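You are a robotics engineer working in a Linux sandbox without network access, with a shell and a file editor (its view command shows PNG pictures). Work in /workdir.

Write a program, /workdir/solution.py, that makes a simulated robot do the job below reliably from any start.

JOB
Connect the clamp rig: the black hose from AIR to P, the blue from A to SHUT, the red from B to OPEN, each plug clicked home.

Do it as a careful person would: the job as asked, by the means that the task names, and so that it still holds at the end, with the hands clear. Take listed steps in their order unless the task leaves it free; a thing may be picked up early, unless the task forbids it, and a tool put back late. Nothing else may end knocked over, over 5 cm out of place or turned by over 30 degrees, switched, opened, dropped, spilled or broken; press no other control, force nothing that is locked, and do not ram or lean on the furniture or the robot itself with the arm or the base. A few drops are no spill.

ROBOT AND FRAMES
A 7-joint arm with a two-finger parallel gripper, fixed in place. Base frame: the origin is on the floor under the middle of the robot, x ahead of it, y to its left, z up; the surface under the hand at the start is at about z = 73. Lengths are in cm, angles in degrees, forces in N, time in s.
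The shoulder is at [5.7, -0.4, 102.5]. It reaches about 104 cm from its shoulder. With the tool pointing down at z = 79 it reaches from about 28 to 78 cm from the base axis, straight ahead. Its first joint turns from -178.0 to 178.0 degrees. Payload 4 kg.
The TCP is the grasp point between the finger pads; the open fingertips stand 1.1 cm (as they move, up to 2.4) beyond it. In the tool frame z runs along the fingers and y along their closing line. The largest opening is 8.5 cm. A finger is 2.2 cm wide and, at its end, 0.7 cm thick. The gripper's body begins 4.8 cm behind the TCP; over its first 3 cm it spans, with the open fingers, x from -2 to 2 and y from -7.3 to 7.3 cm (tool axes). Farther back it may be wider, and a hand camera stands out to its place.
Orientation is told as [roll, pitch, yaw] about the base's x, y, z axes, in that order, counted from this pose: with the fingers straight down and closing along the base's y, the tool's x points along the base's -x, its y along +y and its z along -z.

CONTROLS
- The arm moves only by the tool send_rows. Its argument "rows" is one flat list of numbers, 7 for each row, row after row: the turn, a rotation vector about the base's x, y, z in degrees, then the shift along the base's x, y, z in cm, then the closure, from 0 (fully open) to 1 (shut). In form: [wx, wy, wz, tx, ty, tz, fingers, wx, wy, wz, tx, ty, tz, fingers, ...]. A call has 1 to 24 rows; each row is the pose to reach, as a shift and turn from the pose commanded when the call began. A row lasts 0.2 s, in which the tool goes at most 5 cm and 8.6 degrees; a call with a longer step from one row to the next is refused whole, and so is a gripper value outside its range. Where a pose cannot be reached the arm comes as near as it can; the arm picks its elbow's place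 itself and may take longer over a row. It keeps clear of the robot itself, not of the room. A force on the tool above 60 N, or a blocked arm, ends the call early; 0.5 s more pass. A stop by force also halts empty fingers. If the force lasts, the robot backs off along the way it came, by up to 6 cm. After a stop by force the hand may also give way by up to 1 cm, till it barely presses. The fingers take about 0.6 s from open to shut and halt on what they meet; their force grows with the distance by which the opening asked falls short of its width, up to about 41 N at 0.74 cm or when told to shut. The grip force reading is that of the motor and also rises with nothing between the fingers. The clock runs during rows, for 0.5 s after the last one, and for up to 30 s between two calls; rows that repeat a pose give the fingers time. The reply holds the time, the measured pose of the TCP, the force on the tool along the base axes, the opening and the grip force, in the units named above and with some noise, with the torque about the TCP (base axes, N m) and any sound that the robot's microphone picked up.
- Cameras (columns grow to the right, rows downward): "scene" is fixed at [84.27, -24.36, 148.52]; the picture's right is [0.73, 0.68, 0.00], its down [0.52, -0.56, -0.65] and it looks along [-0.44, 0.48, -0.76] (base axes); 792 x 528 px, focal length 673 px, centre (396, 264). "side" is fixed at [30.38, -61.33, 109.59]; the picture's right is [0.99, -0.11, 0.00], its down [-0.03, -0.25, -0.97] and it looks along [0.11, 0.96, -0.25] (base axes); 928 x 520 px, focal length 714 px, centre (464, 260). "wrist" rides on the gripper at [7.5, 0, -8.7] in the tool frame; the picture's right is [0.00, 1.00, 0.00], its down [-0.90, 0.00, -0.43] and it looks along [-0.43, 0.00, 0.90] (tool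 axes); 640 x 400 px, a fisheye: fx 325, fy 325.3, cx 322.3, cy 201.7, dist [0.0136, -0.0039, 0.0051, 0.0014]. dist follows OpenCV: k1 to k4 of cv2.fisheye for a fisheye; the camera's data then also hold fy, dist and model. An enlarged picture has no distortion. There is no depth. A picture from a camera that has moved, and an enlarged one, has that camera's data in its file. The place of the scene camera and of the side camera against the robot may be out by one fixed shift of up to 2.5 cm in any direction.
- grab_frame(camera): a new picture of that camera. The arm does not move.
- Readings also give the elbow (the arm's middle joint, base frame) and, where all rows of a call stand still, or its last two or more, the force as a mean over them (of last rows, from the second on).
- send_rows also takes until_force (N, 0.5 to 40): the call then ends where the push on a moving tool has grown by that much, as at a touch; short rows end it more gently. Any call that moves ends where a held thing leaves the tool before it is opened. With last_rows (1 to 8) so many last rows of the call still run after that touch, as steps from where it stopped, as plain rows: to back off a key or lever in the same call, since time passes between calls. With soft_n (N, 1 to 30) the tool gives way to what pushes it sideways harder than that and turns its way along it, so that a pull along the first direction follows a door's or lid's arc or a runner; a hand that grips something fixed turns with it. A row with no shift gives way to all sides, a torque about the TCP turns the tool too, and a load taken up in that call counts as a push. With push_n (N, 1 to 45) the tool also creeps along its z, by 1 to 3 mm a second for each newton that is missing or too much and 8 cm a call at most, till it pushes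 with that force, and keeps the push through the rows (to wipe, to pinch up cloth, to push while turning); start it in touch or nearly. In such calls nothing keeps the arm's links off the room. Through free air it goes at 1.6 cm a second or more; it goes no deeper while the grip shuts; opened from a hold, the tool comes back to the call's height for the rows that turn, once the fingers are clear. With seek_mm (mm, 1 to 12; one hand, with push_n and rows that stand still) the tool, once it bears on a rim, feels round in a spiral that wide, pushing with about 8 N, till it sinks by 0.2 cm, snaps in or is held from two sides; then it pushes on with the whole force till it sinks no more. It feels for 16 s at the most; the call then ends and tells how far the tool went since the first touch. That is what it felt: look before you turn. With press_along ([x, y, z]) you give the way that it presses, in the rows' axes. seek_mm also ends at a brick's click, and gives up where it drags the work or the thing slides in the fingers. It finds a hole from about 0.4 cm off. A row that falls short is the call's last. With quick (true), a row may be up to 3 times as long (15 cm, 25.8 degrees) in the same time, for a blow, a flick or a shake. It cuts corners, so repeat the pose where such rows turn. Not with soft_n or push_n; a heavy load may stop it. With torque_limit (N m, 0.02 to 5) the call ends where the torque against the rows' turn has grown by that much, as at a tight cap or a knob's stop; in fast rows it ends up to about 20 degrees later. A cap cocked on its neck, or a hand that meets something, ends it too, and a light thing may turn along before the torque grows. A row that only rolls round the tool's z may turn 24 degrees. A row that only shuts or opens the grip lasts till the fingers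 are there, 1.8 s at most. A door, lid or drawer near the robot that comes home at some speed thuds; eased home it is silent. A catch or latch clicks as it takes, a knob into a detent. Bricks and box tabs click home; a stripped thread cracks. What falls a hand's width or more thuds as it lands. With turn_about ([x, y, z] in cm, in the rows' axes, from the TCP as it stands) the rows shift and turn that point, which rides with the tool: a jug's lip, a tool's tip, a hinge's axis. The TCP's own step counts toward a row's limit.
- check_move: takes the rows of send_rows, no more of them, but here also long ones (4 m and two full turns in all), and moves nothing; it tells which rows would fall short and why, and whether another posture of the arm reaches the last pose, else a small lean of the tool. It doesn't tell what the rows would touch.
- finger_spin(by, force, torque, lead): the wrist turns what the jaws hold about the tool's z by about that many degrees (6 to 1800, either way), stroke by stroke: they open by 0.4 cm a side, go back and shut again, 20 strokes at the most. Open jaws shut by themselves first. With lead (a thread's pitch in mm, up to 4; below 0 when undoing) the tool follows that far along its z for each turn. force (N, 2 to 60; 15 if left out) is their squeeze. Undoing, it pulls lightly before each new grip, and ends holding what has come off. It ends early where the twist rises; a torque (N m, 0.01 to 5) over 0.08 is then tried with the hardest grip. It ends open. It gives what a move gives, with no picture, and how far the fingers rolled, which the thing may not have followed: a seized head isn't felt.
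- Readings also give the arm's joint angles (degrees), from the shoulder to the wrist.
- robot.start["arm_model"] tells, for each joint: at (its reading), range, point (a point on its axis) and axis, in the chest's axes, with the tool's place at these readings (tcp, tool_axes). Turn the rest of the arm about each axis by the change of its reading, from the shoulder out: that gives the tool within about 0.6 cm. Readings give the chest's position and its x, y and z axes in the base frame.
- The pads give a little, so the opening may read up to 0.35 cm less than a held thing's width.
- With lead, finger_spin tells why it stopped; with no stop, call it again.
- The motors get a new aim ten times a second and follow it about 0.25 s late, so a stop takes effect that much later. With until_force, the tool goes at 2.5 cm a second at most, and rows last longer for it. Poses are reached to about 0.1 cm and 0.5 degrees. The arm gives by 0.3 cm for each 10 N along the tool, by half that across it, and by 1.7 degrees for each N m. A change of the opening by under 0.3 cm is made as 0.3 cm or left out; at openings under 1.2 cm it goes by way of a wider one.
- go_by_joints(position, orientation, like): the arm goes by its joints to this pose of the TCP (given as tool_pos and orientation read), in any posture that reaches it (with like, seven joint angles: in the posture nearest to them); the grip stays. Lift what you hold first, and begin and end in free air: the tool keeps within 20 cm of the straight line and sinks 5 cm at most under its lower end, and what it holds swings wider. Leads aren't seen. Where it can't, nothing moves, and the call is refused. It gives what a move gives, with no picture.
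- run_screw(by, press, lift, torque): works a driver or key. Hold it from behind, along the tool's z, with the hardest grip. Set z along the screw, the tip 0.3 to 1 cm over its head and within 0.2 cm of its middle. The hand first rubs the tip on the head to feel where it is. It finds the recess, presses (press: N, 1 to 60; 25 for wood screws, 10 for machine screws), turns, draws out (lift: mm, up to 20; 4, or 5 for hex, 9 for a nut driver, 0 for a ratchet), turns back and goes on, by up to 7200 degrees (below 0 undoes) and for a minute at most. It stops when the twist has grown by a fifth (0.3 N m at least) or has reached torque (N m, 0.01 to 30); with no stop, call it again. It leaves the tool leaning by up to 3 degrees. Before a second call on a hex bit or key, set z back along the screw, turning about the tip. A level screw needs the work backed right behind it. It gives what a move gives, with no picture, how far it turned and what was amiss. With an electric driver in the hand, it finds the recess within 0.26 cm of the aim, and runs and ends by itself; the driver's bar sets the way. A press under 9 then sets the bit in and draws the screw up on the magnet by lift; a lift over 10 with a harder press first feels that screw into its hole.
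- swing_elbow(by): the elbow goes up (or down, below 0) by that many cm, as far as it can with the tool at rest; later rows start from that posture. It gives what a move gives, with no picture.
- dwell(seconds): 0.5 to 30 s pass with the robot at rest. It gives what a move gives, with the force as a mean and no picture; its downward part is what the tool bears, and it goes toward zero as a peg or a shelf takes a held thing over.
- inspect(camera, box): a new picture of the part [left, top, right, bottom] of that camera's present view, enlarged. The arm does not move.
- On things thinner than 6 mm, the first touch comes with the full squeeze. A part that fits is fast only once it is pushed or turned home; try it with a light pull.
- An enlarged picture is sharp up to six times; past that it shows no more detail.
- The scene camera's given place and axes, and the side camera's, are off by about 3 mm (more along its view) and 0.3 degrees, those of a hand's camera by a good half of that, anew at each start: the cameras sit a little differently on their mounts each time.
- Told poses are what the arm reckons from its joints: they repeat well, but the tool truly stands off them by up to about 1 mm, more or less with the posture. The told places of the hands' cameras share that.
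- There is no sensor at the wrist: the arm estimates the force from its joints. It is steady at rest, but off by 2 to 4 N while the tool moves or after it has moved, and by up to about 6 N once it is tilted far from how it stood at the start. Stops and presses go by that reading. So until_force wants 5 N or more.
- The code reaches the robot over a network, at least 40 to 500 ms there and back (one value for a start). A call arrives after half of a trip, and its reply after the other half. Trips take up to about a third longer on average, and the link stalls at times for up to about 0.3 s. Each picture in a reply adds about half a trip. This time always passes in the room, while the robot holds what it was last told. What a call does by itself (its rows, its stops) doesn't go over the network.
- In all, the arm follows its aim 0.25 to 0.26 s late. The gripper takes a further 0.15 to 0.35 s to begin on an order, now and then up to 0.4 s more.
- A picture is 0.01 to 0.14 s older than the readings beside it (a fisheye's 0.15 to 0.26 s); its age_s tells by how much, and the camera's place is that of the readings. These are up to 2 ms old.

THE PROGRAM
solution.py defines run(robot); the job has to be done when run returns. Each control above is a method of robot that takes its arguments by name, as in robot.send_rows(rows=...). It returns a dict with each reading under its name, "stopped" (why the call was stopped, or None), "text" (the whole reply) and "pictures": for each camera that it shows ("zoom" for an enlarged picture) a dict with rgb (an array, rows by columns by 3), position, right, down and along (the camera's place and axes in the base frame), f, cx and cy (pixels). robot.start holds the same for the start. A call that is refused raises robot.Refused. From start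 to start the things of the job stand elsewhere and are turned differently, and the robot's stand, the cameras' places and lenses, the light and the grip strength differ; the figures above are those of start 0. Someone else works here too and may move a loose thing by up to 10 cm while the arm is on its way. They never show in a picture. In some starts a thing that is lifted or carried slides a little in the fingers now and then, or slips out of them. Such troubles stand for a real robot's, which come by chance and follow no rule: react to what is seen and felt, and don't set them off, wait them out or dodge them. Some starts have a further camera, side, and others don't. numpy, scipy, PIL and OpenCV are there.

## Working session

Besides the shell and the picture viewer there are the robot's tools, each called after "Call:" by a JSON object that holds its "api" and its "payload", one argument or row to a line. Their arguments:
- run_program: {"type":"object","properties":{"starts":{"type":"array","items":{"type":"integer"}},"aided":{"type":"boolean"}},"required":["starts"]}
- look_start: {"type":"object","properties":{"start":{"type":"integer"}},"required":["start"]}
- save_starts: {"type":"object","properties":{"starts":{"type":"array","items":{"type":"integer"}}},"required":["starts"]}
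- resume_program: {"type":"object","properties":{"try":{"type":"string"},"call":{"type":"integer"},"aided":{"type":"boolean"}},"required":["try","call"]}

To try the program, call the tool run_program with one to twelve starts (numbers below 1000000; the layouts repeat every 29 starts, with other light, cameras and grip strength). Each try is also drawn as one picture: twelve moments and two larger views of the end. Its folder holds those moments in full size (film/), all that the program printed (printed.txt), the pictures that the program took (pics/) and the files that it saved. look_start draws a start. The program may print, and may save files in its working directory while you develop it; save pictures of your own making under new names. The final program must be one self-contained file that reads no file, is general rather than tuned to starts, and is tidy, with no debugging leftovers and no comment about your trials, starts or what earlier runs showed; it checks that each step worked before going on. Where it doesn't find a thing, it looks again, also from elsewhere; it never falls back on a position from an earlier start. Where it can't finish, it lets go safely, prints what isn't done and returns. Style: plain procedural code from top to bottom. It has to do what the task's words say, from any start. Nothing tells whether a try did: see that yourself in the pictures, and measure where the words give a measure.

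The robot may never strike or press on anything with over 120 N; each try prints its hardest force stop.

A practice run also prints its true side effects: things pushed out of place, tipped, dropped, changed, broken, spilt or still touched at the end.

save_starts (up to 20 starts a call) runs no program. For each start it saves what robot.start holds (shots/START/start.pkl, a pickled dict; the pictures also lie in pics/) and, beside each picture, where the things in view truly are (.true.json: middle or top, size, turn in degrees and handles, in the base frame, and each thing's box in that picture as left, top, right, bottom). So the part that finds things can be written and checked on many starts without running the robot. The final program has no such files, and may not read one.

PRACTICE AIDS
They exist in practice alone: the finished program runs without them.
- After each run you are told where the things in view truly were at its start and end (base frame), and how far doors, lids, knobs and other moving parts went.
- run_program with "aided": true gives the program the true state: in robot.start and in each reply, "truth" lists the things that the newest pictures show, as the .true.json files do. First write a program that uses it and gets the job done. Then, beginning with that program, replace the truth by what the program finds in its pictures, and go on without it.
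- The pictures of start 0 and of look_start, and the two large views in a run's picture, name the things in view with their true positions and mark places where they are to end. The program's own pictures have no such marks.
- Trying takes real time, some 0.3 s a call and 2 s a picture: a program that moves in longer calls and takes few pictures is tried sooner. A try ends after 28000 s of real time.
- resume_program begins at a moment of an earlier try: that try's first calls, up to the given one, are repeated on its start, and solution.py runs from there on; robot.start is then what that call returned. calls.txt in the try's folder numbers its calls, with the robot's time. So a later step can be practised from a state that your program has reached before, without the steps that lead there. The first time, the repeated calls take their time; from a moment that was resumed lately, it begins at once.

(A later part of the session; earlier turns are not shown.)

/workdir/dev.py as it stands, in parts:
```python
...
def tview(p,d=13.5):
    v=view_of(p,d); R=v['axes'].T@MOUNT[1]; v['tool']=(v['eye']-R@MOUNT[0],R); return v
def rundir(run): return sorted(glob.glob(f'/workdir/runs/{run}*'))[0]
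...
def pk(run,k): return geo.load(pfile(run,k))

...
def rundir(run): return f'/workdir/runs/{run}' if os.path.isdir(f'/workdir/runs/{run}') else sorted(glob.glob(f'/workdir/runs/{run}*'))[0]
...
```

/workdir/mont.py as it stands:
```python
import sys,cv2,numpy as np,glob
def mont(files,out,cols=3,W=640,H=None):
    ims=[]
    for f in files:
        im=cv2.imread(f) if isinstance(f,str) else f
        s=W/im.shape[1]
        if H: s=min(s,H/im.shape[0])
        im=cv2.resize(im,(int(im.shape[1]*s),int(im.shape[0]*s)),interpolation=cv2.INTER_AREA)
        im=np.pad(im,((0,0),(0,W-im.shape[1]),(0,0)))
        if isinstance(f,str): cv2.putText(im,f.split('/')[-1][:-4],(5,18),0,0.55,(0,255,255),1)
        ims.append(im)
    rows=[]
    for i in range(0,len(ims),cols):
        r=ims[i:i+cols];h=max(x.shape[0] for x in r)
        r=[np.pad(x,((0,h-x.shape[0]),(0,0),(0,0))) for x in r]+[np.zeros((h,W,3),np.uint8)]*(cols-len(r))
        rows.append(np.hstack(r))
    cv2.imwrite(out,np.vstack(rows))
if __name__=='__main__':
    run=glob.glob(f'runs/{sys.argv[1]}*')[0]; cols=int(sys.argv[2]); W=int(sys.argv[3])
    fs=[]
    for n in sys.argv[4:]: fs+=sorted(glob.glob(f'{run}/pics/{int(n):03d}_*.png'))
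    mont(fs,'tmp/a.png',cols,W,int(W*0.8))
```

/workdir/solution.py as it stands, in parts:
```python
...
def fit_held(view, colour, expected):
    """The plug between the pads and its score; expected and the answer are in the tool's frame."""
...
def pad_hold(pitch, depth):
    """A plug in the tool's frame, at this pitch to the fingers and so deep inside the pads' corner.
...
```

View /workdir/runs/059_start3024/film.png

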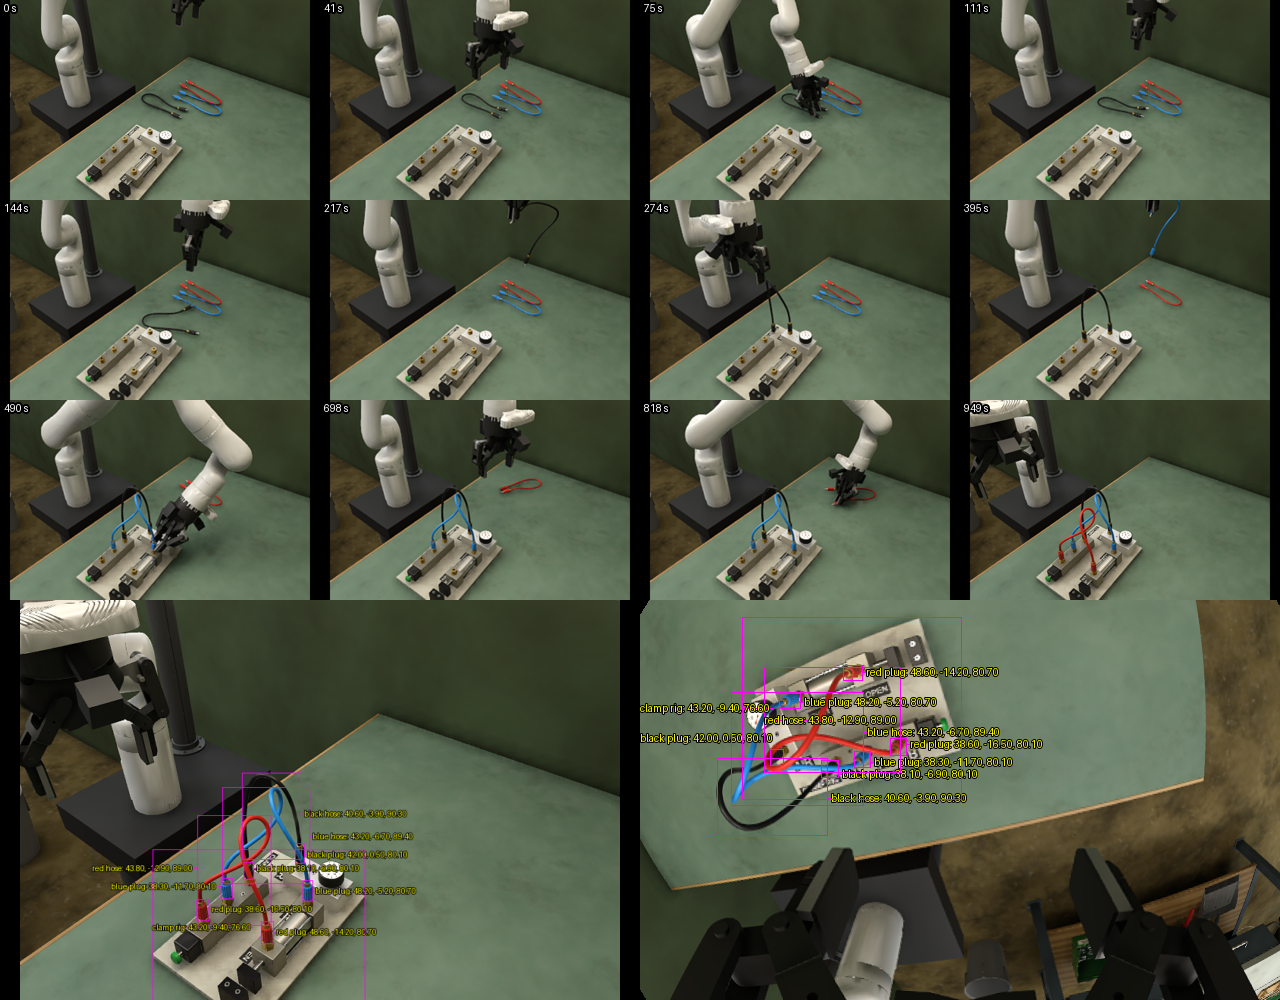

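```bash
cd /workdir && grep -rl -E "leant|hardest press" runs/*/printed.txt runs/*/log.txt runs/*/calls.txt 2>/dev/null | head; cat runs/052_start274301/printed.txt | cut -c1-400 | head; cat runs/052_start274301/solution.py | head -20; cat > probe.py <<'P'
def run(robot):
    print({key: robot.start.get(key) for key in ("stopped", "heard", "tool_pos", "width", "force")})
    print([l for l in robot.start["text"].split("\n") if "leant" in l or "hardest" in l])
P
cp probe.py solution.py
```

```text
runs/052_start274301/printed.txt
{'stopped': 'stopped in row 7: the arm was blocked (forearm on something outside); the commanded pose is now the measured one', 'tool_pos': [30.36, 36.51, 86.88], 'orientation': [-12.3, 28.7, -171.6], 'joint angles': [122.6, 59.8, 94.6, 132.9, -89.6, 51.3, 31.5], 'elbow': [-12.7, 31.61, 123.1]}
time_s: 405.2
tool_pos: [30.36, 36.51, 86.88]
orientation: [-12.3, 28.7, -171.6]
force: [1.1, 0.8, 2.3]
torque: [-0.21, 0.06, 0.23]
width: 2.76
finger_force: 0.1
joint angles: [122.6, 59.8, 94.6, 132.9, -89.6, 51.3, 31.5]
elbow: [-12.7, 31.61, 123.1]
import pickle
def run(robot):
    print({key: robot.start.get(key) for key in ("stopped", "tool_pos", "orientation", "joint angles", "elbow")})
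    print(robot.start["text"][:900])
    for camera in ("scene", "side"):
        try: robot.grab_frame(camera=camera)
        except robot.Refused as e: print(e)
```

Call:
{"api": "resume_program", "payload": {
  "try": "059_start3024",
  "call": 40
}}

```text
start 3024: the program ran to its end; ended at 81 s after 0 calls; force stops 0; side effects: cr black hose b is still touched; picture: runs/060_start3024/film.png
truly, at the start (base frame, cm): black hose middle [31.0, 18.5, 73.5]; black plug middle [41.4, 20.9, 73.9], turned -76.0 degrees; black plug middle [41.4, 16.5, 73.7], turned -89.0 degrees; blue hose middle [45.7, 28.1, 73.5]; blue plug middle [35.3, 25.6, 73.9], turned 104.0 degrees; blue plug middle [35.2, 29.9, 73.7], turned 92.0 degrees; red hose middle [43.4, 34.3, 73.7]; red plug middle [32.7, 34.1, 73.9], turned 92.0 degrees; red plug middle [33.5, 38.3, 73.7], turned 80.0 degrees
truly, at the end (base frame, cm): black hose middle [31.1, 18.3, 76.6]; black plug middle [41.5, 21.3, 73.7], turned -76.0 degrees; black plug middle [41.3, 16.5, 80.3], turned -89.0 degrees; blue hose middle [45.7, 28.1, 73.5]; blue plug middle [35.3, 25.6, 73.9], turned 104.0 degrees; blue plug middle [35.2, 29.9, 73.7], turned 92.0 degrees; red hose middle [43.4, 34.3, 73.7]; red plug middle [32.7, 34.1, 73.9], turned 92.0 degrees; red plug middle [33.5, 38.3, 73.7], turned 80.0 degrees; clamp rig middle [43.2, -9.4, 76.6], turned -88.0 degrees
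{'stopped': None, 'heard': None, 'tool_pos': [40.22, 16.43, 82.3], 'width': 1.41, 'force': [-2.6, 0.1, -4.2]}
[]
```

Call:
{"api": "resume_program", "payload": {
  "try": "059_start3027",
  "call": 40
}}

```text
start 3027: the program ran to its end; ended at 86 s after 0 calls; force stops 0; side effects: none; picture: runs/061_start3027/film.png
truly, at the start (base frame, cm): black hose middle [32.4, 28.0, 73.9]; black plug middle [43.0, 26.4, 73.9], turned -94.0 degrees; black plug middle [41.4, 22.5, 73.7], turned -109.0 degrees; blue hose middle [45.7, 32.9, 73.5]; blue plug middle [35.3, 31.0, 73.9], turned 98.0 degrees; blue plug middle [35.2, 35.0, 73.7], turned 91.0 degrees; red hose middle [40.4, 42.0, 73.5]; red plug middle [30.3, 38.5, 73.9], turned 110.0 degrees; red plug middle [29.8, 42.7, 73.7], turned 98.0 degrees; clamp rig middle [47.3, 3.9, 76.6], turned -100.0 degrees
truly, at the end (base frame, cm): black hose middle [33.6, 27.9, 74.1]; black plug middle [44.4, 26.2, 73.8], turned -97.0 degrees; black plug middle [42.1, 21.7, 73.7], turned -112.0 degrees; blue hose middle [45.7, 33.0, 73.5]; blue plug middle [35.3, 31.0, 73.9], turned 99.0 degrees; blue plug middle [35.2, 35.0, 73.7], turned 91.0 degrees; red hose middle [40.4, 42.0, 73.5]; red plug middle [30.3, 38.5, 73.9], turned 110.0 degrees; red plug middle [29.8, 42.7, 73.7], turned 98.0 degrees; clamp rig middle [47.3, 3.9, 76.6], turned -100.0 degrees
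{'stopped': 'stopped in row 6: the held thing left the tool; the commanded pose is now the measured one', 'heard': None, 'tool_pos': [41.48, 26.82, 81.99], 'width': 0.0, 'force': [1.7, 1.6, -2.2]}
[]
```

Call:
{"api": "resume_program", "payload": {
  "try": "059_start3024",
  "call": 41
}}

```text
start 3024: the program ran to its end; ended at 83 s after 0 calls; force stops 0; side effects: none; picture: runs/062_start3024/film.png
truly, at the start (base frame, cm): black hose middle [31.0, 18.5, 73.5]; black plug middle [41.4, 20.9, 73.9], turned -76.0 degrees; black plug middle [41.4, 16.5, 73.7], turned -89.0 degrees; blue hose middle [45.7, 28.1, 73.5]; blue plug middle [35.3, 25.6, 73.9], turned 104.0 degrees; blue plug middle [35.2, 29.9, 73.7], turned 92.0 degrees; red hose middle [43.4, 34.3, 73.7]; red plug middle [32.7, 34.1, 73.9], turned 92.0 degrees; red plug middle [33.5, 38.3, 73.7], turned 80.0 degrees
truly, at the end (base frame, cm): black hose middle [31.3, 16.7, 73.5]; black plug middle [41.1, 21.4, 73.9], turned -63.0 degrees; black plug middle [41.8, 17.2, 73.7], turned -74.0 degrees; blue hose middle [45.7, 28.1, 73.5]; blue plug middle [35.3, 25.6, 73.9], turned 104.0 degrees; blue plug middle [35.2, 29.9, 73.7], turned 92.0 degrees; red hose middle [43.4, 34.3, 73.7]; red plug middle [32.7, 34.1, 73.9], turned 92.0 degrees; red plug middle [33.5, 38.3, 73.7], turned 80.0 degrees; clamp rig middle [43.2, -9.4, 76.6], turned -88.0 degrees
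{'stopped': 'stopped in row 5: the held thing left the tool; the commanded pose is now the measured one', 'heard': 'thud', 'tool_pos': [40.1, 16.43, 95.01], 'width': 0.0, 'force': [-1.0, 1.1, 0.7]}
[]
```

Call:
{"api": "resume_program", "payload": {
  "try": "059_start3024",
  "call": 301
}}

```text
start 3024: the program ran to its end; ended at 564 s after 0 calls; force stops 0; side effects: cr red hose a is still touched; picture: runs/063_start3024/film.png
truly, at the start (base frame, cm): black hose middle [31.0, 18.5, 73.5]; black plug middle [41.4, 20.9, 73.9], turned -76.0 degrees; black plug middle [41.4, 16.5, 73.7], turned -89.0 degrees; blue hose middle [45.7, 28.1, 73.5]; blue plug middle [35.3, 25.6, 73.9], turned 104.0 degrees; blue plug middle [35.2, 29.9, 73.7], turned 92.0 degrees; red hose middle [43.4, 34.3, 73.7]; red plug middle [32.7, 34.1, 73.9], turned 92.0 degrees; red plug middle [33.5, 38.3, 73.7], turned 80.0 degrees
truly, at the end (base frame, cm): black hose middle [25.5, 4.9, 73.7]; black plug middle [35.0, -0.1, 75.2], turned -120.0 degrees; black plug middle [31.5, -4.1, 73.7], turned -133.0 degrees; blue hose middle [37.1, -16.8, 87.3]; blue plug middle [38.4, -11.7, 80.1], turned 150.0 degrees; blue plug middle [41.7, -18.0, 76.2], turned 157.0 degrees; red hose middle [43.3, 34.3, 76.3]; red plug middle [32.7, 33.8, 80.4], turned 95.0 degrees; red plug middle [33.5, 38.5, 73.7], turned 80.0 degrees; clamp rig middle [43.2, -9.4, 76.6], turned -88.0 degrees
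{'stopped': None, 'heard': None, 'tool_pos': [34.39, 33.72, 82.02], 'width': 1.41, 'force': [-0.8, -0.8, -0.5]}
[]
```

Call:
{"api": "resume_program", "payload": {
  "try": "059_start3024",
  "call": 340
}}

```text
start 3024: the program ran to its end; ended at 670 s after 0 calls; force stops 0; side effects: cr red hose a is still touched; cr blue hose is still touched; picture: runs/064_start3024/film.png
truly, at the start (base frame, cm): black hose middle [31.0, 18.5, 73.5]; black plug middle [41.4, 20.9, 73.9], turned -76.0 degrees; black plug middle [41.4, 16.5, 73.7], turned -89.0 degrees; blue hose middle [45.7, 28.1, 73.5]; blue plug middle [35.3, 25.6, 73.9], turned 104.0 degrees; blue plug middle [35.2, 29.9, 73.7], turned 92.0 degrees; red hose middle [43.4, 34.3, 73.7]; red plug middle [32.7, 34.1, 73.9], turned 92.0 degrees; red plug middle [33.5, 38.3, 73.7], turned 80.0 degrees
truly, at the end (base frame, cm): black hose middle [25.5, 4.9, 73.7]; black plug middle [35.0, -0.1, 75.2], turned -120.0 degrees; black plug middle [31.5, -4.1, 73.7], turned -133.0 degrees; blue hose middle [36.0, -17.7, 83.3]; blue plug middle [38.3, -11.7, 80.1], turned 150.0 degrees; blue plug middle [43.3, -17.1, 75.6], turned 99.0 degrees; red hose middle [31.2, -16.5, 90.9]; red plug middle [38.6, -16.6, 86.9], turned 119.0 degrees; red plug middle [31.7, -16.4, 77.0], turned 120.0 degrees; clamp rig middle [43.2, -9.4, 76.6], turned -88.0 degrees
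{'stopped': None, 'heard': None, 'tool_pos': [37.47, -18.49, 88.03], 'width': 1.41, 'force': [-4.1, -1.5, 0.2]}
[]
```

Call:
{"api": "resume_program", "payload": {
  "try": "057_start3000",
  "call": 275
}}

```text
start 3000: the program ran to its end; ended at 497 s after 0 calls; force stops 0; side effects: cr red hose a is still touched; picture: runs/065_start3000/film.png
truly, at the start (base frame, cm): black hose middle [47.1, 25.2, 73.5]; black plug middle [57.4, 28.0, 73.9], turned -74.0 degrees; black plug middle [57.6, 23.7, 73.7], turned -86.0 degrees; blue hose middle [55.7, 33.1, 73.5]; blue plug middle [45.3, 30.6, 73.9], turned 104.0 degrees; blue plug middle [45.3, 34.8, 73.7], turned 92.0 degrees; red hose middle [52.5, 46.6, 73.5]; red plug middle [44.7, 39.3, 73.9], turned 134.0 degrees; red plug middle [42.5, 42.9, 73.7], turned 122.0 degrees
truly, at the end (base frame, cm): black hose middle [49.2, 3.3, 90.3]; black plug middle [49.6, -0.6, 80.1], turned 32.0 degrees; black plug middle [50.8, 7.7, 80.1], turned -35.0 degrees; blue hose middle [54.4, 1.5, 89.3]; blue plug middle [51.4, -5.1, 80.1], turned 148.0 degrees; blue plug middle [58.6, 4.4, 80.7], turned -3.0 degrees; red hose middle [47.4, -5.2, 91.3]; red plug middle [53.2, -9.6, 86.8], turned 136.0 degrees; red plug middle [47.3, -6.2, 77.5], turned 111.0 degrees; clamp rig middle [55.3, -1.3, 76.6], turned -68.0 degrees
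{'stopped': None, 'heard': None, 'tool_pos': [52.84, -11.51, 88.0], 'width': 1.35, 'force': [0.1, 1.1, 0.7]}
[]
```

Call:
{"api": "resume_program", "payload": {
  "try": "057_start3003",
  "call": 234
}}

```text
start 3003: the program ran to its end; ended at 465 s after 0 calls; force stops 0; side effects: none; picture: runs/066_start3003/film.png
truly, at the start (base frame, cm): black hose middle [40.6, 16.7, 73.6]; black plug middle [50.9, 19.6, 73.9], turned -75.0 degrees; black plug middle [51.0, 15.4, 73.7], turned -85.0 degrees; blue hose middle [50.7, 23.7, 73.6]; blue plug middle [40.3, 20.8, 73.9], turned 105.0 degrees; blue plug middle [40.2, 25.0, 73.7], turned 95.0 degrees; red hose middle [49.9, 31.1, 73.5]; red plug middle [39.8, 27.6, 73.9], turned 110.0 degrees; red plug middle [39.3, 31.9, 73.7], turned 98.0 degrees; clamp rig middle [47.6, -4.4, 76.6], turned -93.0 degrees
truly, at the end (base frame, cm): black hose middle [44.6, 3.2, 90.1]; black plug middle [42.8, -1.4, 80.1], turned -49.0 degrees; black plug middle [47.4, 5.6, 80.1], turned -58.0 degrees; blue hose middle [48.2, -1.6, 89.6]; blue plug middle [42.6, -6.2, 80.1], turned 146.0 degrees; blue plug middle [53.1, -0.7, 80.6], turned -57.0 degrees; red hose middle [49.1, 30.7, 73.5]; red plug middle [38.6, 27.2, 73.9], turned 109.0 degrees; red plug middle [38.7, 32.2, 73.7], turned 95.0 degrees; clamp rig middle [47.7, -4.4, 76.6], turned -93.0 degrees
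{'stopped': None, 'heard': None, 'tool_pos': [41.2, 27.88, 82.34], 'width': 2.68, 'force': [0.2, -0.6, 1.4]}
[]
```

Call:
{"api": "resume_program", "payload": {
  "try": "057_start3004",
  "call": 337
}}

```text
start 3004: the program ran to its end; ended at 653 s after 0 calls; force stops 0; side effects: none; picture: runs/067_start3004/film.png
truly, at the start (base frame, cm): black hose middle [36.8, 23.5, 73.5]; black plug middle [47.1, 20.4, 73.7], turned -73.0 degrees; black plug middle [45.2, 17.0, 73.7], turned -119.0 degrees; blue hose middle [45.9, 28.7, 74.6]; blue plug middle [36.4, 22.8, 73.7], turned 98.0 degrees; blue plug middle [35.2, 30.3, 73.7], turned 95.0 degrees; red hose middle [47.0, 32.5, 73.9]; red plug middle [36.5, 34.4, 73.8], turned 77.0 degrees; red plug middle [38.0, 38.2, 73.7], turned 69.0 degrees; clamp rig middle [44.3, -2.6, 76.6], turned -63.0 degrees
truly, at the end (base frame, cm): black hose middle [38.7, 1.4, 90.5]; black plug middle [39.1, 5.9, 80.1], turned 94.0 degrees; black plug middle [38.7, -2.5, 80.1], turned -159.0 degrees; blue hose middle [43.0, -0.4, 89.0]; blue plug middle [47.1, 3.3, 80.7], turned 156.0 degrees; blue plug middle [40.9, -6.7, 80.1], turned -31.0 degrees; red hose middle [38.4, 34.3, 73.5]; red plug middle [47.5, 27.6, 73.7], turned 59.0 degrees; red plug middle [49.4, 35.7, 73.7], turned 84.0 degrees; clamp rig middle [44.3, -2.6, 76.6], turned -63.0 degrees
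{'stopped': 'stopped in row 5: the held thing left the tool; the commanded pose is now the measured one', 'heard': None, 'tool_pos': [47.43, 36.66, 81.48], 'width': 0.0, 'force': [0.4, 1.7, -0.5]}
[]
```

Call:
{"api": "resume_program", "payload": {
  "try": "058_start3016",
  "call": 237
}}

```text
start 3016: the program ran to its end; ended at 508 s after 0 calls; force stops 0; side effects: none; picture: runs/068_start3016/film.png
truly, at the start (base frame, cm): black hose middle [39.2, 22.1, 73.5]; black plug middle [49.9, 23.2, 73.9], turned -83.0 degrees; black plug middle [49.4, 18.9, 73.7], turned -95.0 degrees; blue hose middle [50.7, 28.1, 73.5]; blue plug middle [40.3, 25.8, 73.9], turned 102.0 degrees; blue plug middle [40.2, 29.9, 73.7], turned 92.0 degrees; red hose middle [48.0, 38.9, 73.5]; red plug middle [38.8, 33.4, 73.9], turned 122.0 degrees; red plug middle [37.4, 37.5, 73.7], turned 110.0 degrees; clamp rig middle [51.2, -1.5, 76.6], turned -106.0 degrees
truly, at the end (base frame, cm): black hose middle [49.5, 6.3, 90.2]; black plug middle [47.2, 2.5, 80.1], turned -44.0 degrees; black plug middle [53.2, 8.3, 80.1], turned -53.0 degrees; blue hose middle [52.1, 1.0, 89.4]; blue plug middle [45.8, -2.1, 80.1], turned 127.0 degrees; blue plug middle [57.3, 0.8, 80.7], turned -73.0 degrees; red hose middle [47.6, 38.2, 73.5]; red plug middle [38.0, 32.8, 73.9], turned 122.0 degrees; red plug middle [37.2, 37.2, 73.7], turned 109.0 degrees; clamp rig middle [51.2, -1.5, 76.6], turned -106.0 degrees
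{'stopped': 'stopped in row 6: the held thing left the tool; the commanded pose is now the measured one', 'heard': None, 'tool_pos': [40.2, 34.08, 82.36], 'width': 0.0, 'force': [0.5, -0.3, -1.8]}
[]
```

Call:
{"api": "resume_program", "payload": {
  "try": "058_start3018",
  "call": 233
}}

```text
start 3018: the program ran to its end; ended at 408 s after 0 calls; force stops 0; side effects: none; picture: runs/069_start3018/film.png
truly, at the start (base frame, cm): black hose middle [32.8, -22.0, 73.5]; black plug middle [34.4, -32.6, 73.9], turned -172.0 degrees; black plug middle [30.2, -32.3, 73.7], turned 177.0 degrees; blue hose middle [38.2, -40.8, 73.5]; blue plug middle [35.7, -30.3, 73.9], turned 13.0 degrees; blue plug middle [39.8, -30.3, 73.7], turned 3.0 degrees; red hose middle [49.1, -37.4, 73.5]; red plug middle [43.3, -28.3, 73.9], turned 33.0 degrees; red plug middle [47.4, -26.9, 73.7], turned 21.0 degrees; clamp rig middle [4.2, -42.6, 76.6], turned 164.0 degrees
truly, at the end (base frame, cm): black hose middle [11.3, -41.2, 90.1]; black plug middle [8.1, -38.5, 80.1], turned -132.0 degrees; black plug middle [14.0, -44.5, 80.1], turned 133.0 degrees; blue hose middle [6.7, -43.3, 89.4]; blue plug middle [3.5, -37.3, 80.1], turned 47.0 degrees; blue plug middle [6.6, -48.7, 80.7], turned -177.0 degrees; red hose middle [48.5, -36.9, 73.5]; red plug middle [43.0, -27.4, 73.9], turned 32.0 degrees; red plug middle [47.2, -26.7, 73.7], turned 21.0 degrees; clamp rig middle [4.2, -42.6, 76.6], turned 164.0 degrees
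{'stopped': 'stopped in row 5: the held thing left the tool; the commanded pose is now the measured one', 'heard': None, 'tool_pos': [44.13, -29.75, 82.4], 'width': 0.0, 'force': [1.7, 0.3, -0.3]}
[]
```

Call:
{"api": "resume_program", "payload": {
  "try": "058_start3018",
  "call": 268
}}

```text
start 3018: the program ran to its end; ended at 488 s after 0 calls; force stops 0; side effects: cr red hose a is still touched; picture: runs/070_start3018/film.png
truly, at the start (base frame, cm): black hose middle [32.8, -22.0, 73.5]; black plug middle [34.4, -32.6, 73.9], turned -172.0 degrees; black plug middle [30.2, -32.3, 73.7], turned 177.0 degrees; blue hose middle [38.2, -40.8, 73.5]; blue plug middle [35.7, -30.3, 73.9], turned 13.0 degrees; blue plug middle [39.8, -30.3, 73.7], turned 3.0 degrees; red hose middle [49.1, -37.4, 73.5]; red plug middle [43.3, -28.3, 73.9], turned 33.0 degrees; red plug middle [47.4, -26.9, 73.7], turned 21.0 degrees; clamp rig middle [4.2, -42.6, 76.6], turned 164.0 degrees
truly, at the end (base frame, cm): black hose middle [11.3, -41.2, 90.1]; black plug middle [8.1, -38.5, 80.1], turned -132.0 degrees; black plug middle [14.0, -44.5, 80.1], turned 133.0 degrees; blue hose middle [6.7, -43.3, 89.4]; blue plug middle [3.5, -37.3, 80.1], turned 47.0 degrees; blue plug middle [6.6, -48.7, 80.7], turned -177.0 degrees; red hose middle [48.3, -36.9, 76.7]; red plug middle [43.0, -27.4, 80.4], turned 31.0 degrees; red plug middle [47.5, -26.4, 73.8], turned 11.0 degrees; clamp rig middle [4.2, -42.6, 76.6], turned 164.0 degrees
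{'stopped': None, 'heard': None, 'tool_pos': [43.75, -28.83, 82.39], 'width': 1.37, 'force': [1.1, 0.7, -0.1]}
[]
```

Call:
{"api": "resume_program", "payload": {
  "try": "058_start3018",
  "call": 347
}}

```text
start 3018: the program ran to its end; ended at 654 s after 0 calls; force stops 0; side effects: cr red hose b is still touched; picture: runs/071_start3018/film.png
truly, at the start (base frame, cm): black hose middle [32.8, -22.0, 73.5]; black plug middle [34.4, -32.6, 73.9], turned -172.0 degrees; black plug middle [30.2, -32.3, 73.7], turned 177.0 degrees; blue hose middle [38.2, -40.8, 73.5]; blue plug middle [35.7, -30.3, 73.9], turned 13.0 degrees; blue plug middle [39.8, -30.3, 73.7], turned 3.0 degrees; red hose middle [49.1, -37.4, 73.5]; red plug middle [43.3, -28.3, 73.9], turned 33.0 degrees; red plug middle [47.4, -26.9, 73.7], turned 21.0 degrees; clamp rig middle [4.2, -42.6, 76.6], turned 164.0 degrees
truly, at the end (base frame, cm): black hose middle [11.3, -41.2, 90.1]; black plug middle [8.1, -38.5, 80.1], turned -132.0 degrees; black plug middle [14.0, -44.5, 80.1], turned 133.0 degrees; blue hose middle [6.7, -43.3, 89.4]; blue plug middle [3.5, -37.3, 80.1], turned 48.0 degrees; blue plug middle [6.6, -48.7, 80.7], turned -177.0 degrees; red hose middle [-6.1, -30.8, 90.4]; red plug middle [-1.3, -35.9, 80.7], turned 48.0 degrees; red plug middle [-9.2, -26.6, 79.8], turned 48.0 degrees; clamp rig middle [4.2, -42.6, 76.6], turned 164.0 degrees
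{'stopped': None, 'heard': None, 'tool_pos': [-9.53, -26.27, 81.27], 'width': 1.37, 'force': [2.1, 0.1, -1.8]}
[]
```

Call:
{"api": "resume_program", "payload": {
  "try": "059_start3026",
  "call": 207
}}

```text
start 3026: the program ran to its end; ended at 406 s after 0 calls; force stops 0; side effects: none; picture: runs/072_start3026/film.png
truly, at the start (base frame, cm): black hose middle [40.6, 13.3, 73.6]; black plug middle [51.3, 14.7, 73.9], turned -82.0 degrees; black plug middle [50.7, 10.4, 73.7], turned -94.0 degrees; blue hose middle [55.7, 18.6, 73.6]; blue plug middle [45.3, 16.0, 73.9], turned 102.0 degrees; blue plug middle [45.2, 20.1, 73.7], turned 94.0 degrees; red hose middle [54.8, 26.2, 73.5]; red plug middle [44.5, 22.8, 73.9], turned 109.0 degrees; red plug middle [44.2, 27.1, 73.7], turned 96.0 degrees; clamp rig middle [58.7, -12.1, 76.6], turned -117.0 degrees
truly, at the end (base frame, cm): black hose middle [58.4, -6.4, 90.1]; black plug middle [62.5, -2.8, 80.0], turned 52.0 degrees; black plug middle [55.4, -7.4, 80.1], turned 139.0 degrees; blue hose middle [53.8, 19.1, 73.6]; blue plug middle [43.5, 14.5, 73.9], turned 113.0 degrees; blue plug middle [43.5, 20.3, 73.7], turned 98.0 degrees; red hose middle [54.7, 26.5, 73.5]; red plug middle [44.5, 23.0, 73.9], turned 109.0 degrees; red plug middle [44.2, 27.1, 73.7], turned 99.0 degrees; clamp rig middle [58.7, -12.1, 76.6], turned -117.0 degrees
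{'stopped': 'stopped in row 6: the held thing left the tool; the commanded pose is now the measured one', 'heard': None, 'tool_pos': [46.05, 14.88, 82.0], 'width': 0.0, 'force': [-2.1, 1.6, -0.7]}
[]
```

Call:
{"api": "resume_program", "payload": {
  "try": "059_start837820",
  "call": 269
}}

```text
start 837820: the program ran to its end; ended at 500 s after 0 calls; force stops 0; side effects: none; picture: runs/073_start837820/film.png
truly, at the start (base frame, cm): black hose middle [40.6, 13.3, 73.6]; black plug middle [51.3, 14.7, 73.9], turned -82.0 degrees; black plug middle [50.7, 10.4, 73.7], turned -94.0 degrees; blue hose middle [55.7, 18.6, 73.6]; blue plug middle [45.3, 16.1, 73.9], turned 102.0 degrees; blue plug middle [45.2, 20.1, 73.7], turned 94.0 degrees; red hose middle [54.7, 26.2, 73.5]; red plug middle [44.5, 22.9, 73.9], turned 109.0 degrees; red plug middle [44.2, 27.2, 73.7], turned 96.0 degrees; clamp rig middle [58.7, -12.0, 76.6], turned -117.0 degrees
truly, at the end (base frame, cm): black hose middle [58.4, -6.4, 90.1]; black plug middle [62.5, -2.8, 80.1], turned 58.0 degrees; black plug middle [55.5, -7.4, 80.1], turned 143.0 degrees; blue hose middle [59.2, -11.2, 89.4]; blue plug middle [53.3, -11.6, 80.1], turned 113.0 degrees; blue plug middle [65.1, -10.8, 80.7], turned 164.0 degrees; red hose middle [54.2, 26.4, 73.5]; red plug middle [43.8, 22.6, 73.9], turned 111.0 degrees; red plug middle [43.9, 27.3, 73.7], turned 98.0 degrees; clamp rig middle [58.7, -12.0, 76.6], turned -117.0 degrees
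{'stopped': 'stopped in row 4: the held thing left the tool; the commanded pose is now the measured one', 'heard': None, 'tool_pos': [46.06, 23.25, 80.9], 'width': 0.0, 'force': [-1.3, 0.5, 1.6]}
[]
```

```bash
cd /workdir && cp final_057.py solution.py && cat > t77.py <<'P'
from dev import *
def picno(run,call):
    L=[l.split()[-1] for l in open(rundir(run)+'/calls.txt')]
    assert L[call-1] in('inspect','grab_frame'),L[call-1]
    return sum(x in('inspect','grab_frame') for x in L[:call])
ims=[]
for run,call in (('057_start3000',276),('059_start3024',341)):
    k=picno(run,call); p=pk(run,k); v=tview(p); best=[]
    for pitch in (33,39,45,51,57,63):
        h,m=fit_held(v,'red',pad_hold(pitch,0.5)); best.append((round(float(m),1),pitch,h[0].round(2),h[1].round(2)))
    print(run,k,*best,sep='\n  ')
    m,_,c,a=max(best,key=lambda b:b[0]); pos,R=v['tool']
    ims.append(cv2.resize(cv2.cvtColor(p['rgb'],cv2.COLOR_RGB2BGR),(560,560)))
cv2.imwrite('tmp/a.png',np.hstack(ims))
P
python3 t77.py; sed -n 266,285p runs/057_start3000/calls.txt
```

```text
057_start3000
  75
  (8.2, 33, array([-0.17, -0.  ,  2.21]), array([0.97, 0.  , 0.24]))
  (8.2, 39, array([-0.17, -0.  ,  2.21]), array([0.97, 0.  , 0.24]))
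  (8.2, 45, array([-0.17, -0.  ,  2.21]), array([0.97, 0.  , 0.24]))
  (8.2, 51, array([-0.17, -0.  ,  2.21]), array([0.97, 0.  , 0.24]))
  (8.2, 57, array([-0.17, -0.  ,  2.21]), array([0.97, 0.  , 0.24]))
  (8.2, 63, array([-0.17, -0.  ,  2.21]), array([0.97, 0.  , 0.24]))
059_start3024
  95
  (7.5, 33, array([0.03, 0.06, 2.25]), array([0.99, 0.  , 0.11]))
  (7.5, 39, array([0.04, 0.06, 2.25]), array([0.99, 0.  , 0.11]))
  (7.5, 45, array([0.03, 0.06, 2.25]), array([0.99, 0.  , 0.11]))
  (7.5, 51, array([0.03, 0.06, 2.25]), array([0.99, 0.  , 0.12]))
  (7.5, 57, array([0.03, 0.06, 2.25]), array([0.99, 0.  , 0.11]))
  (7.5, 63, array([0.03, 0.06, 2.25]), array([0.99, 0.  , 0.11]))
266 476.4 s send_rows
267 476.5 s inspect
268 479.5 s send_rows
269 481.6 s send_rows
270 483.2 s send_rows
271 485.0 s send_rows
272 487.1 s send_rows
273 489.7 s go_by_joints
274 493.2 s send_rows
275 496.8 s send_rows
276 496.8 s inspect
277 499.9 s send_rows
278 502.3 s send_rows
279 508.0 s go_by_joints
280 511.9 s send_rows
281 514.5 s send_rows
282 516.1 s send_rows
283 517.5 s send_rows
284 519.3 s send_rows
285 527.5 s go_by_joints
```

View /workdir/tmp/a.png

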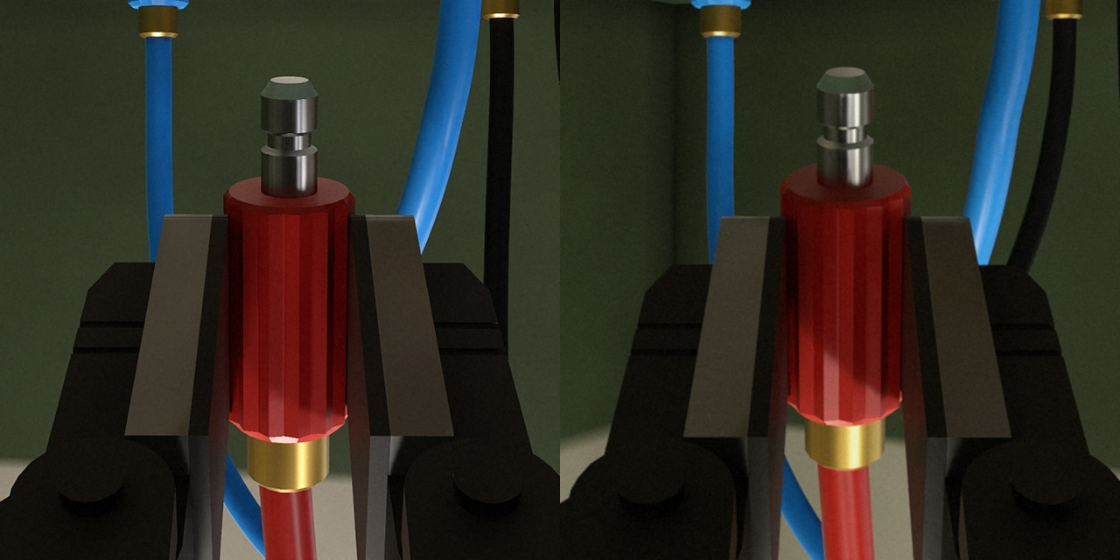

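```bash
cd /workdir && cp probe.py solution.py
```

```text
(no output)
```

Call:
{"api": "resume_program", "payload": {
  "try": "057_start3003",
  "call": 233
}}

```text
start 3003: the program ran to its end; ended at 463 s after 0 calls; force stops 0; side effects: none; picture: runs/074_start3003/film.png
truly, at the start (base frame, cm): black hose middle [40.6, 16.7, 73.6]; black plug middle [50.9, 19.6, 73.9], turned -75.0 degrees; black plug middle [51.0, 15.4, 73.7], turned -85.0 degrees; blue hose middle [50.7, 23.7, 73.6]; blue plug middle [40.3, 20.8, 73.9], turned 105.0 degrees; blue plug middle [40.2, 25.0, 73.7], turned 95.0 degrees; red hose middle [49.9, 31.1, 73.5]; red plug middle [39.8, 27.6, 73.9], turned 110.0 degrees; red plug middle [39.3, 31.9, 73.7], turned 98.0 degrees; clamp rig middle [47.6, -4.4, 76.6], turned -93.0 degrees
truly, at the end (base frame, cm): black hose middle [44.6, 3.2, 90.1]; black plug middle [42.8, -1.4, 80.1], turned -49.0 degrees; black plug middle [47.4, 5.6, 80.1], turned -58.0 degrees; blue hose middle [48.2, -1.6, 89.6]; blue plug middle [42.6, -6.2, 80.1], turned 146.0 degrees; blue plug middle [53.1, -0.7, 80.6], turned -57.0 degrees; red hose middle [49.1, 30.7, 73.5]; red plug middle [38.6, 27.2, 73.9], turned 109.0 degrees; red plug middle [38.7, 32.2, 73.7], turned 95.0 degrees; clamp rig middle [47.7, -4.4, 76.6], turned -93.0 degrees
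{'stopped': 'stopped in row 6: the held thing left the tool; the commanded pose is now the measured one', 'heard': None, 'tool_pos': [41.2, 27.89, 82.33], 'width': 0.0, 'force': [0.2, 0.9, 0.8]}
[]
```

```bash
cd /workdir && cp final_057.py solution.py && md5sum solution.py final.py runs/057_start3000/solution.py runs/058_start3012/solution.py runs/059_start992230/solution.py && python3 -c "import ast;ast.parse(open('solution.py').read());print('parses')" && awk 'length>120' solution.py | wc -l && grep -nE "truth|open\(|pickle|print\(" solution.py; python3 -c "print(len({s%29 for s in range(3000,3029)}))"
```

```text
8b0fd4fbc5b8fd29a9c232b07ce0413e  solution.py
8b0fd4fbc5b8fd29a9c232b07ce0413e  final.py
8b0fd4fbc5b8fd29a9c232b07ce0413e  runs/057_start3000/solution.py
8b0fd4fbc5b8fd29a9c232b07ce0413e  runs/058_start3012/solution.py
8b0fd4fbc5b8fd29a9c232b07ce0413e  runs/059_start992230/solution.py
parses
0
1337:        print(f"The robot refused a call: {refusal}")
1341:    print("Not done: " + ", ".join(missing) if missing else "All six plugs are clicked home.")
29
```

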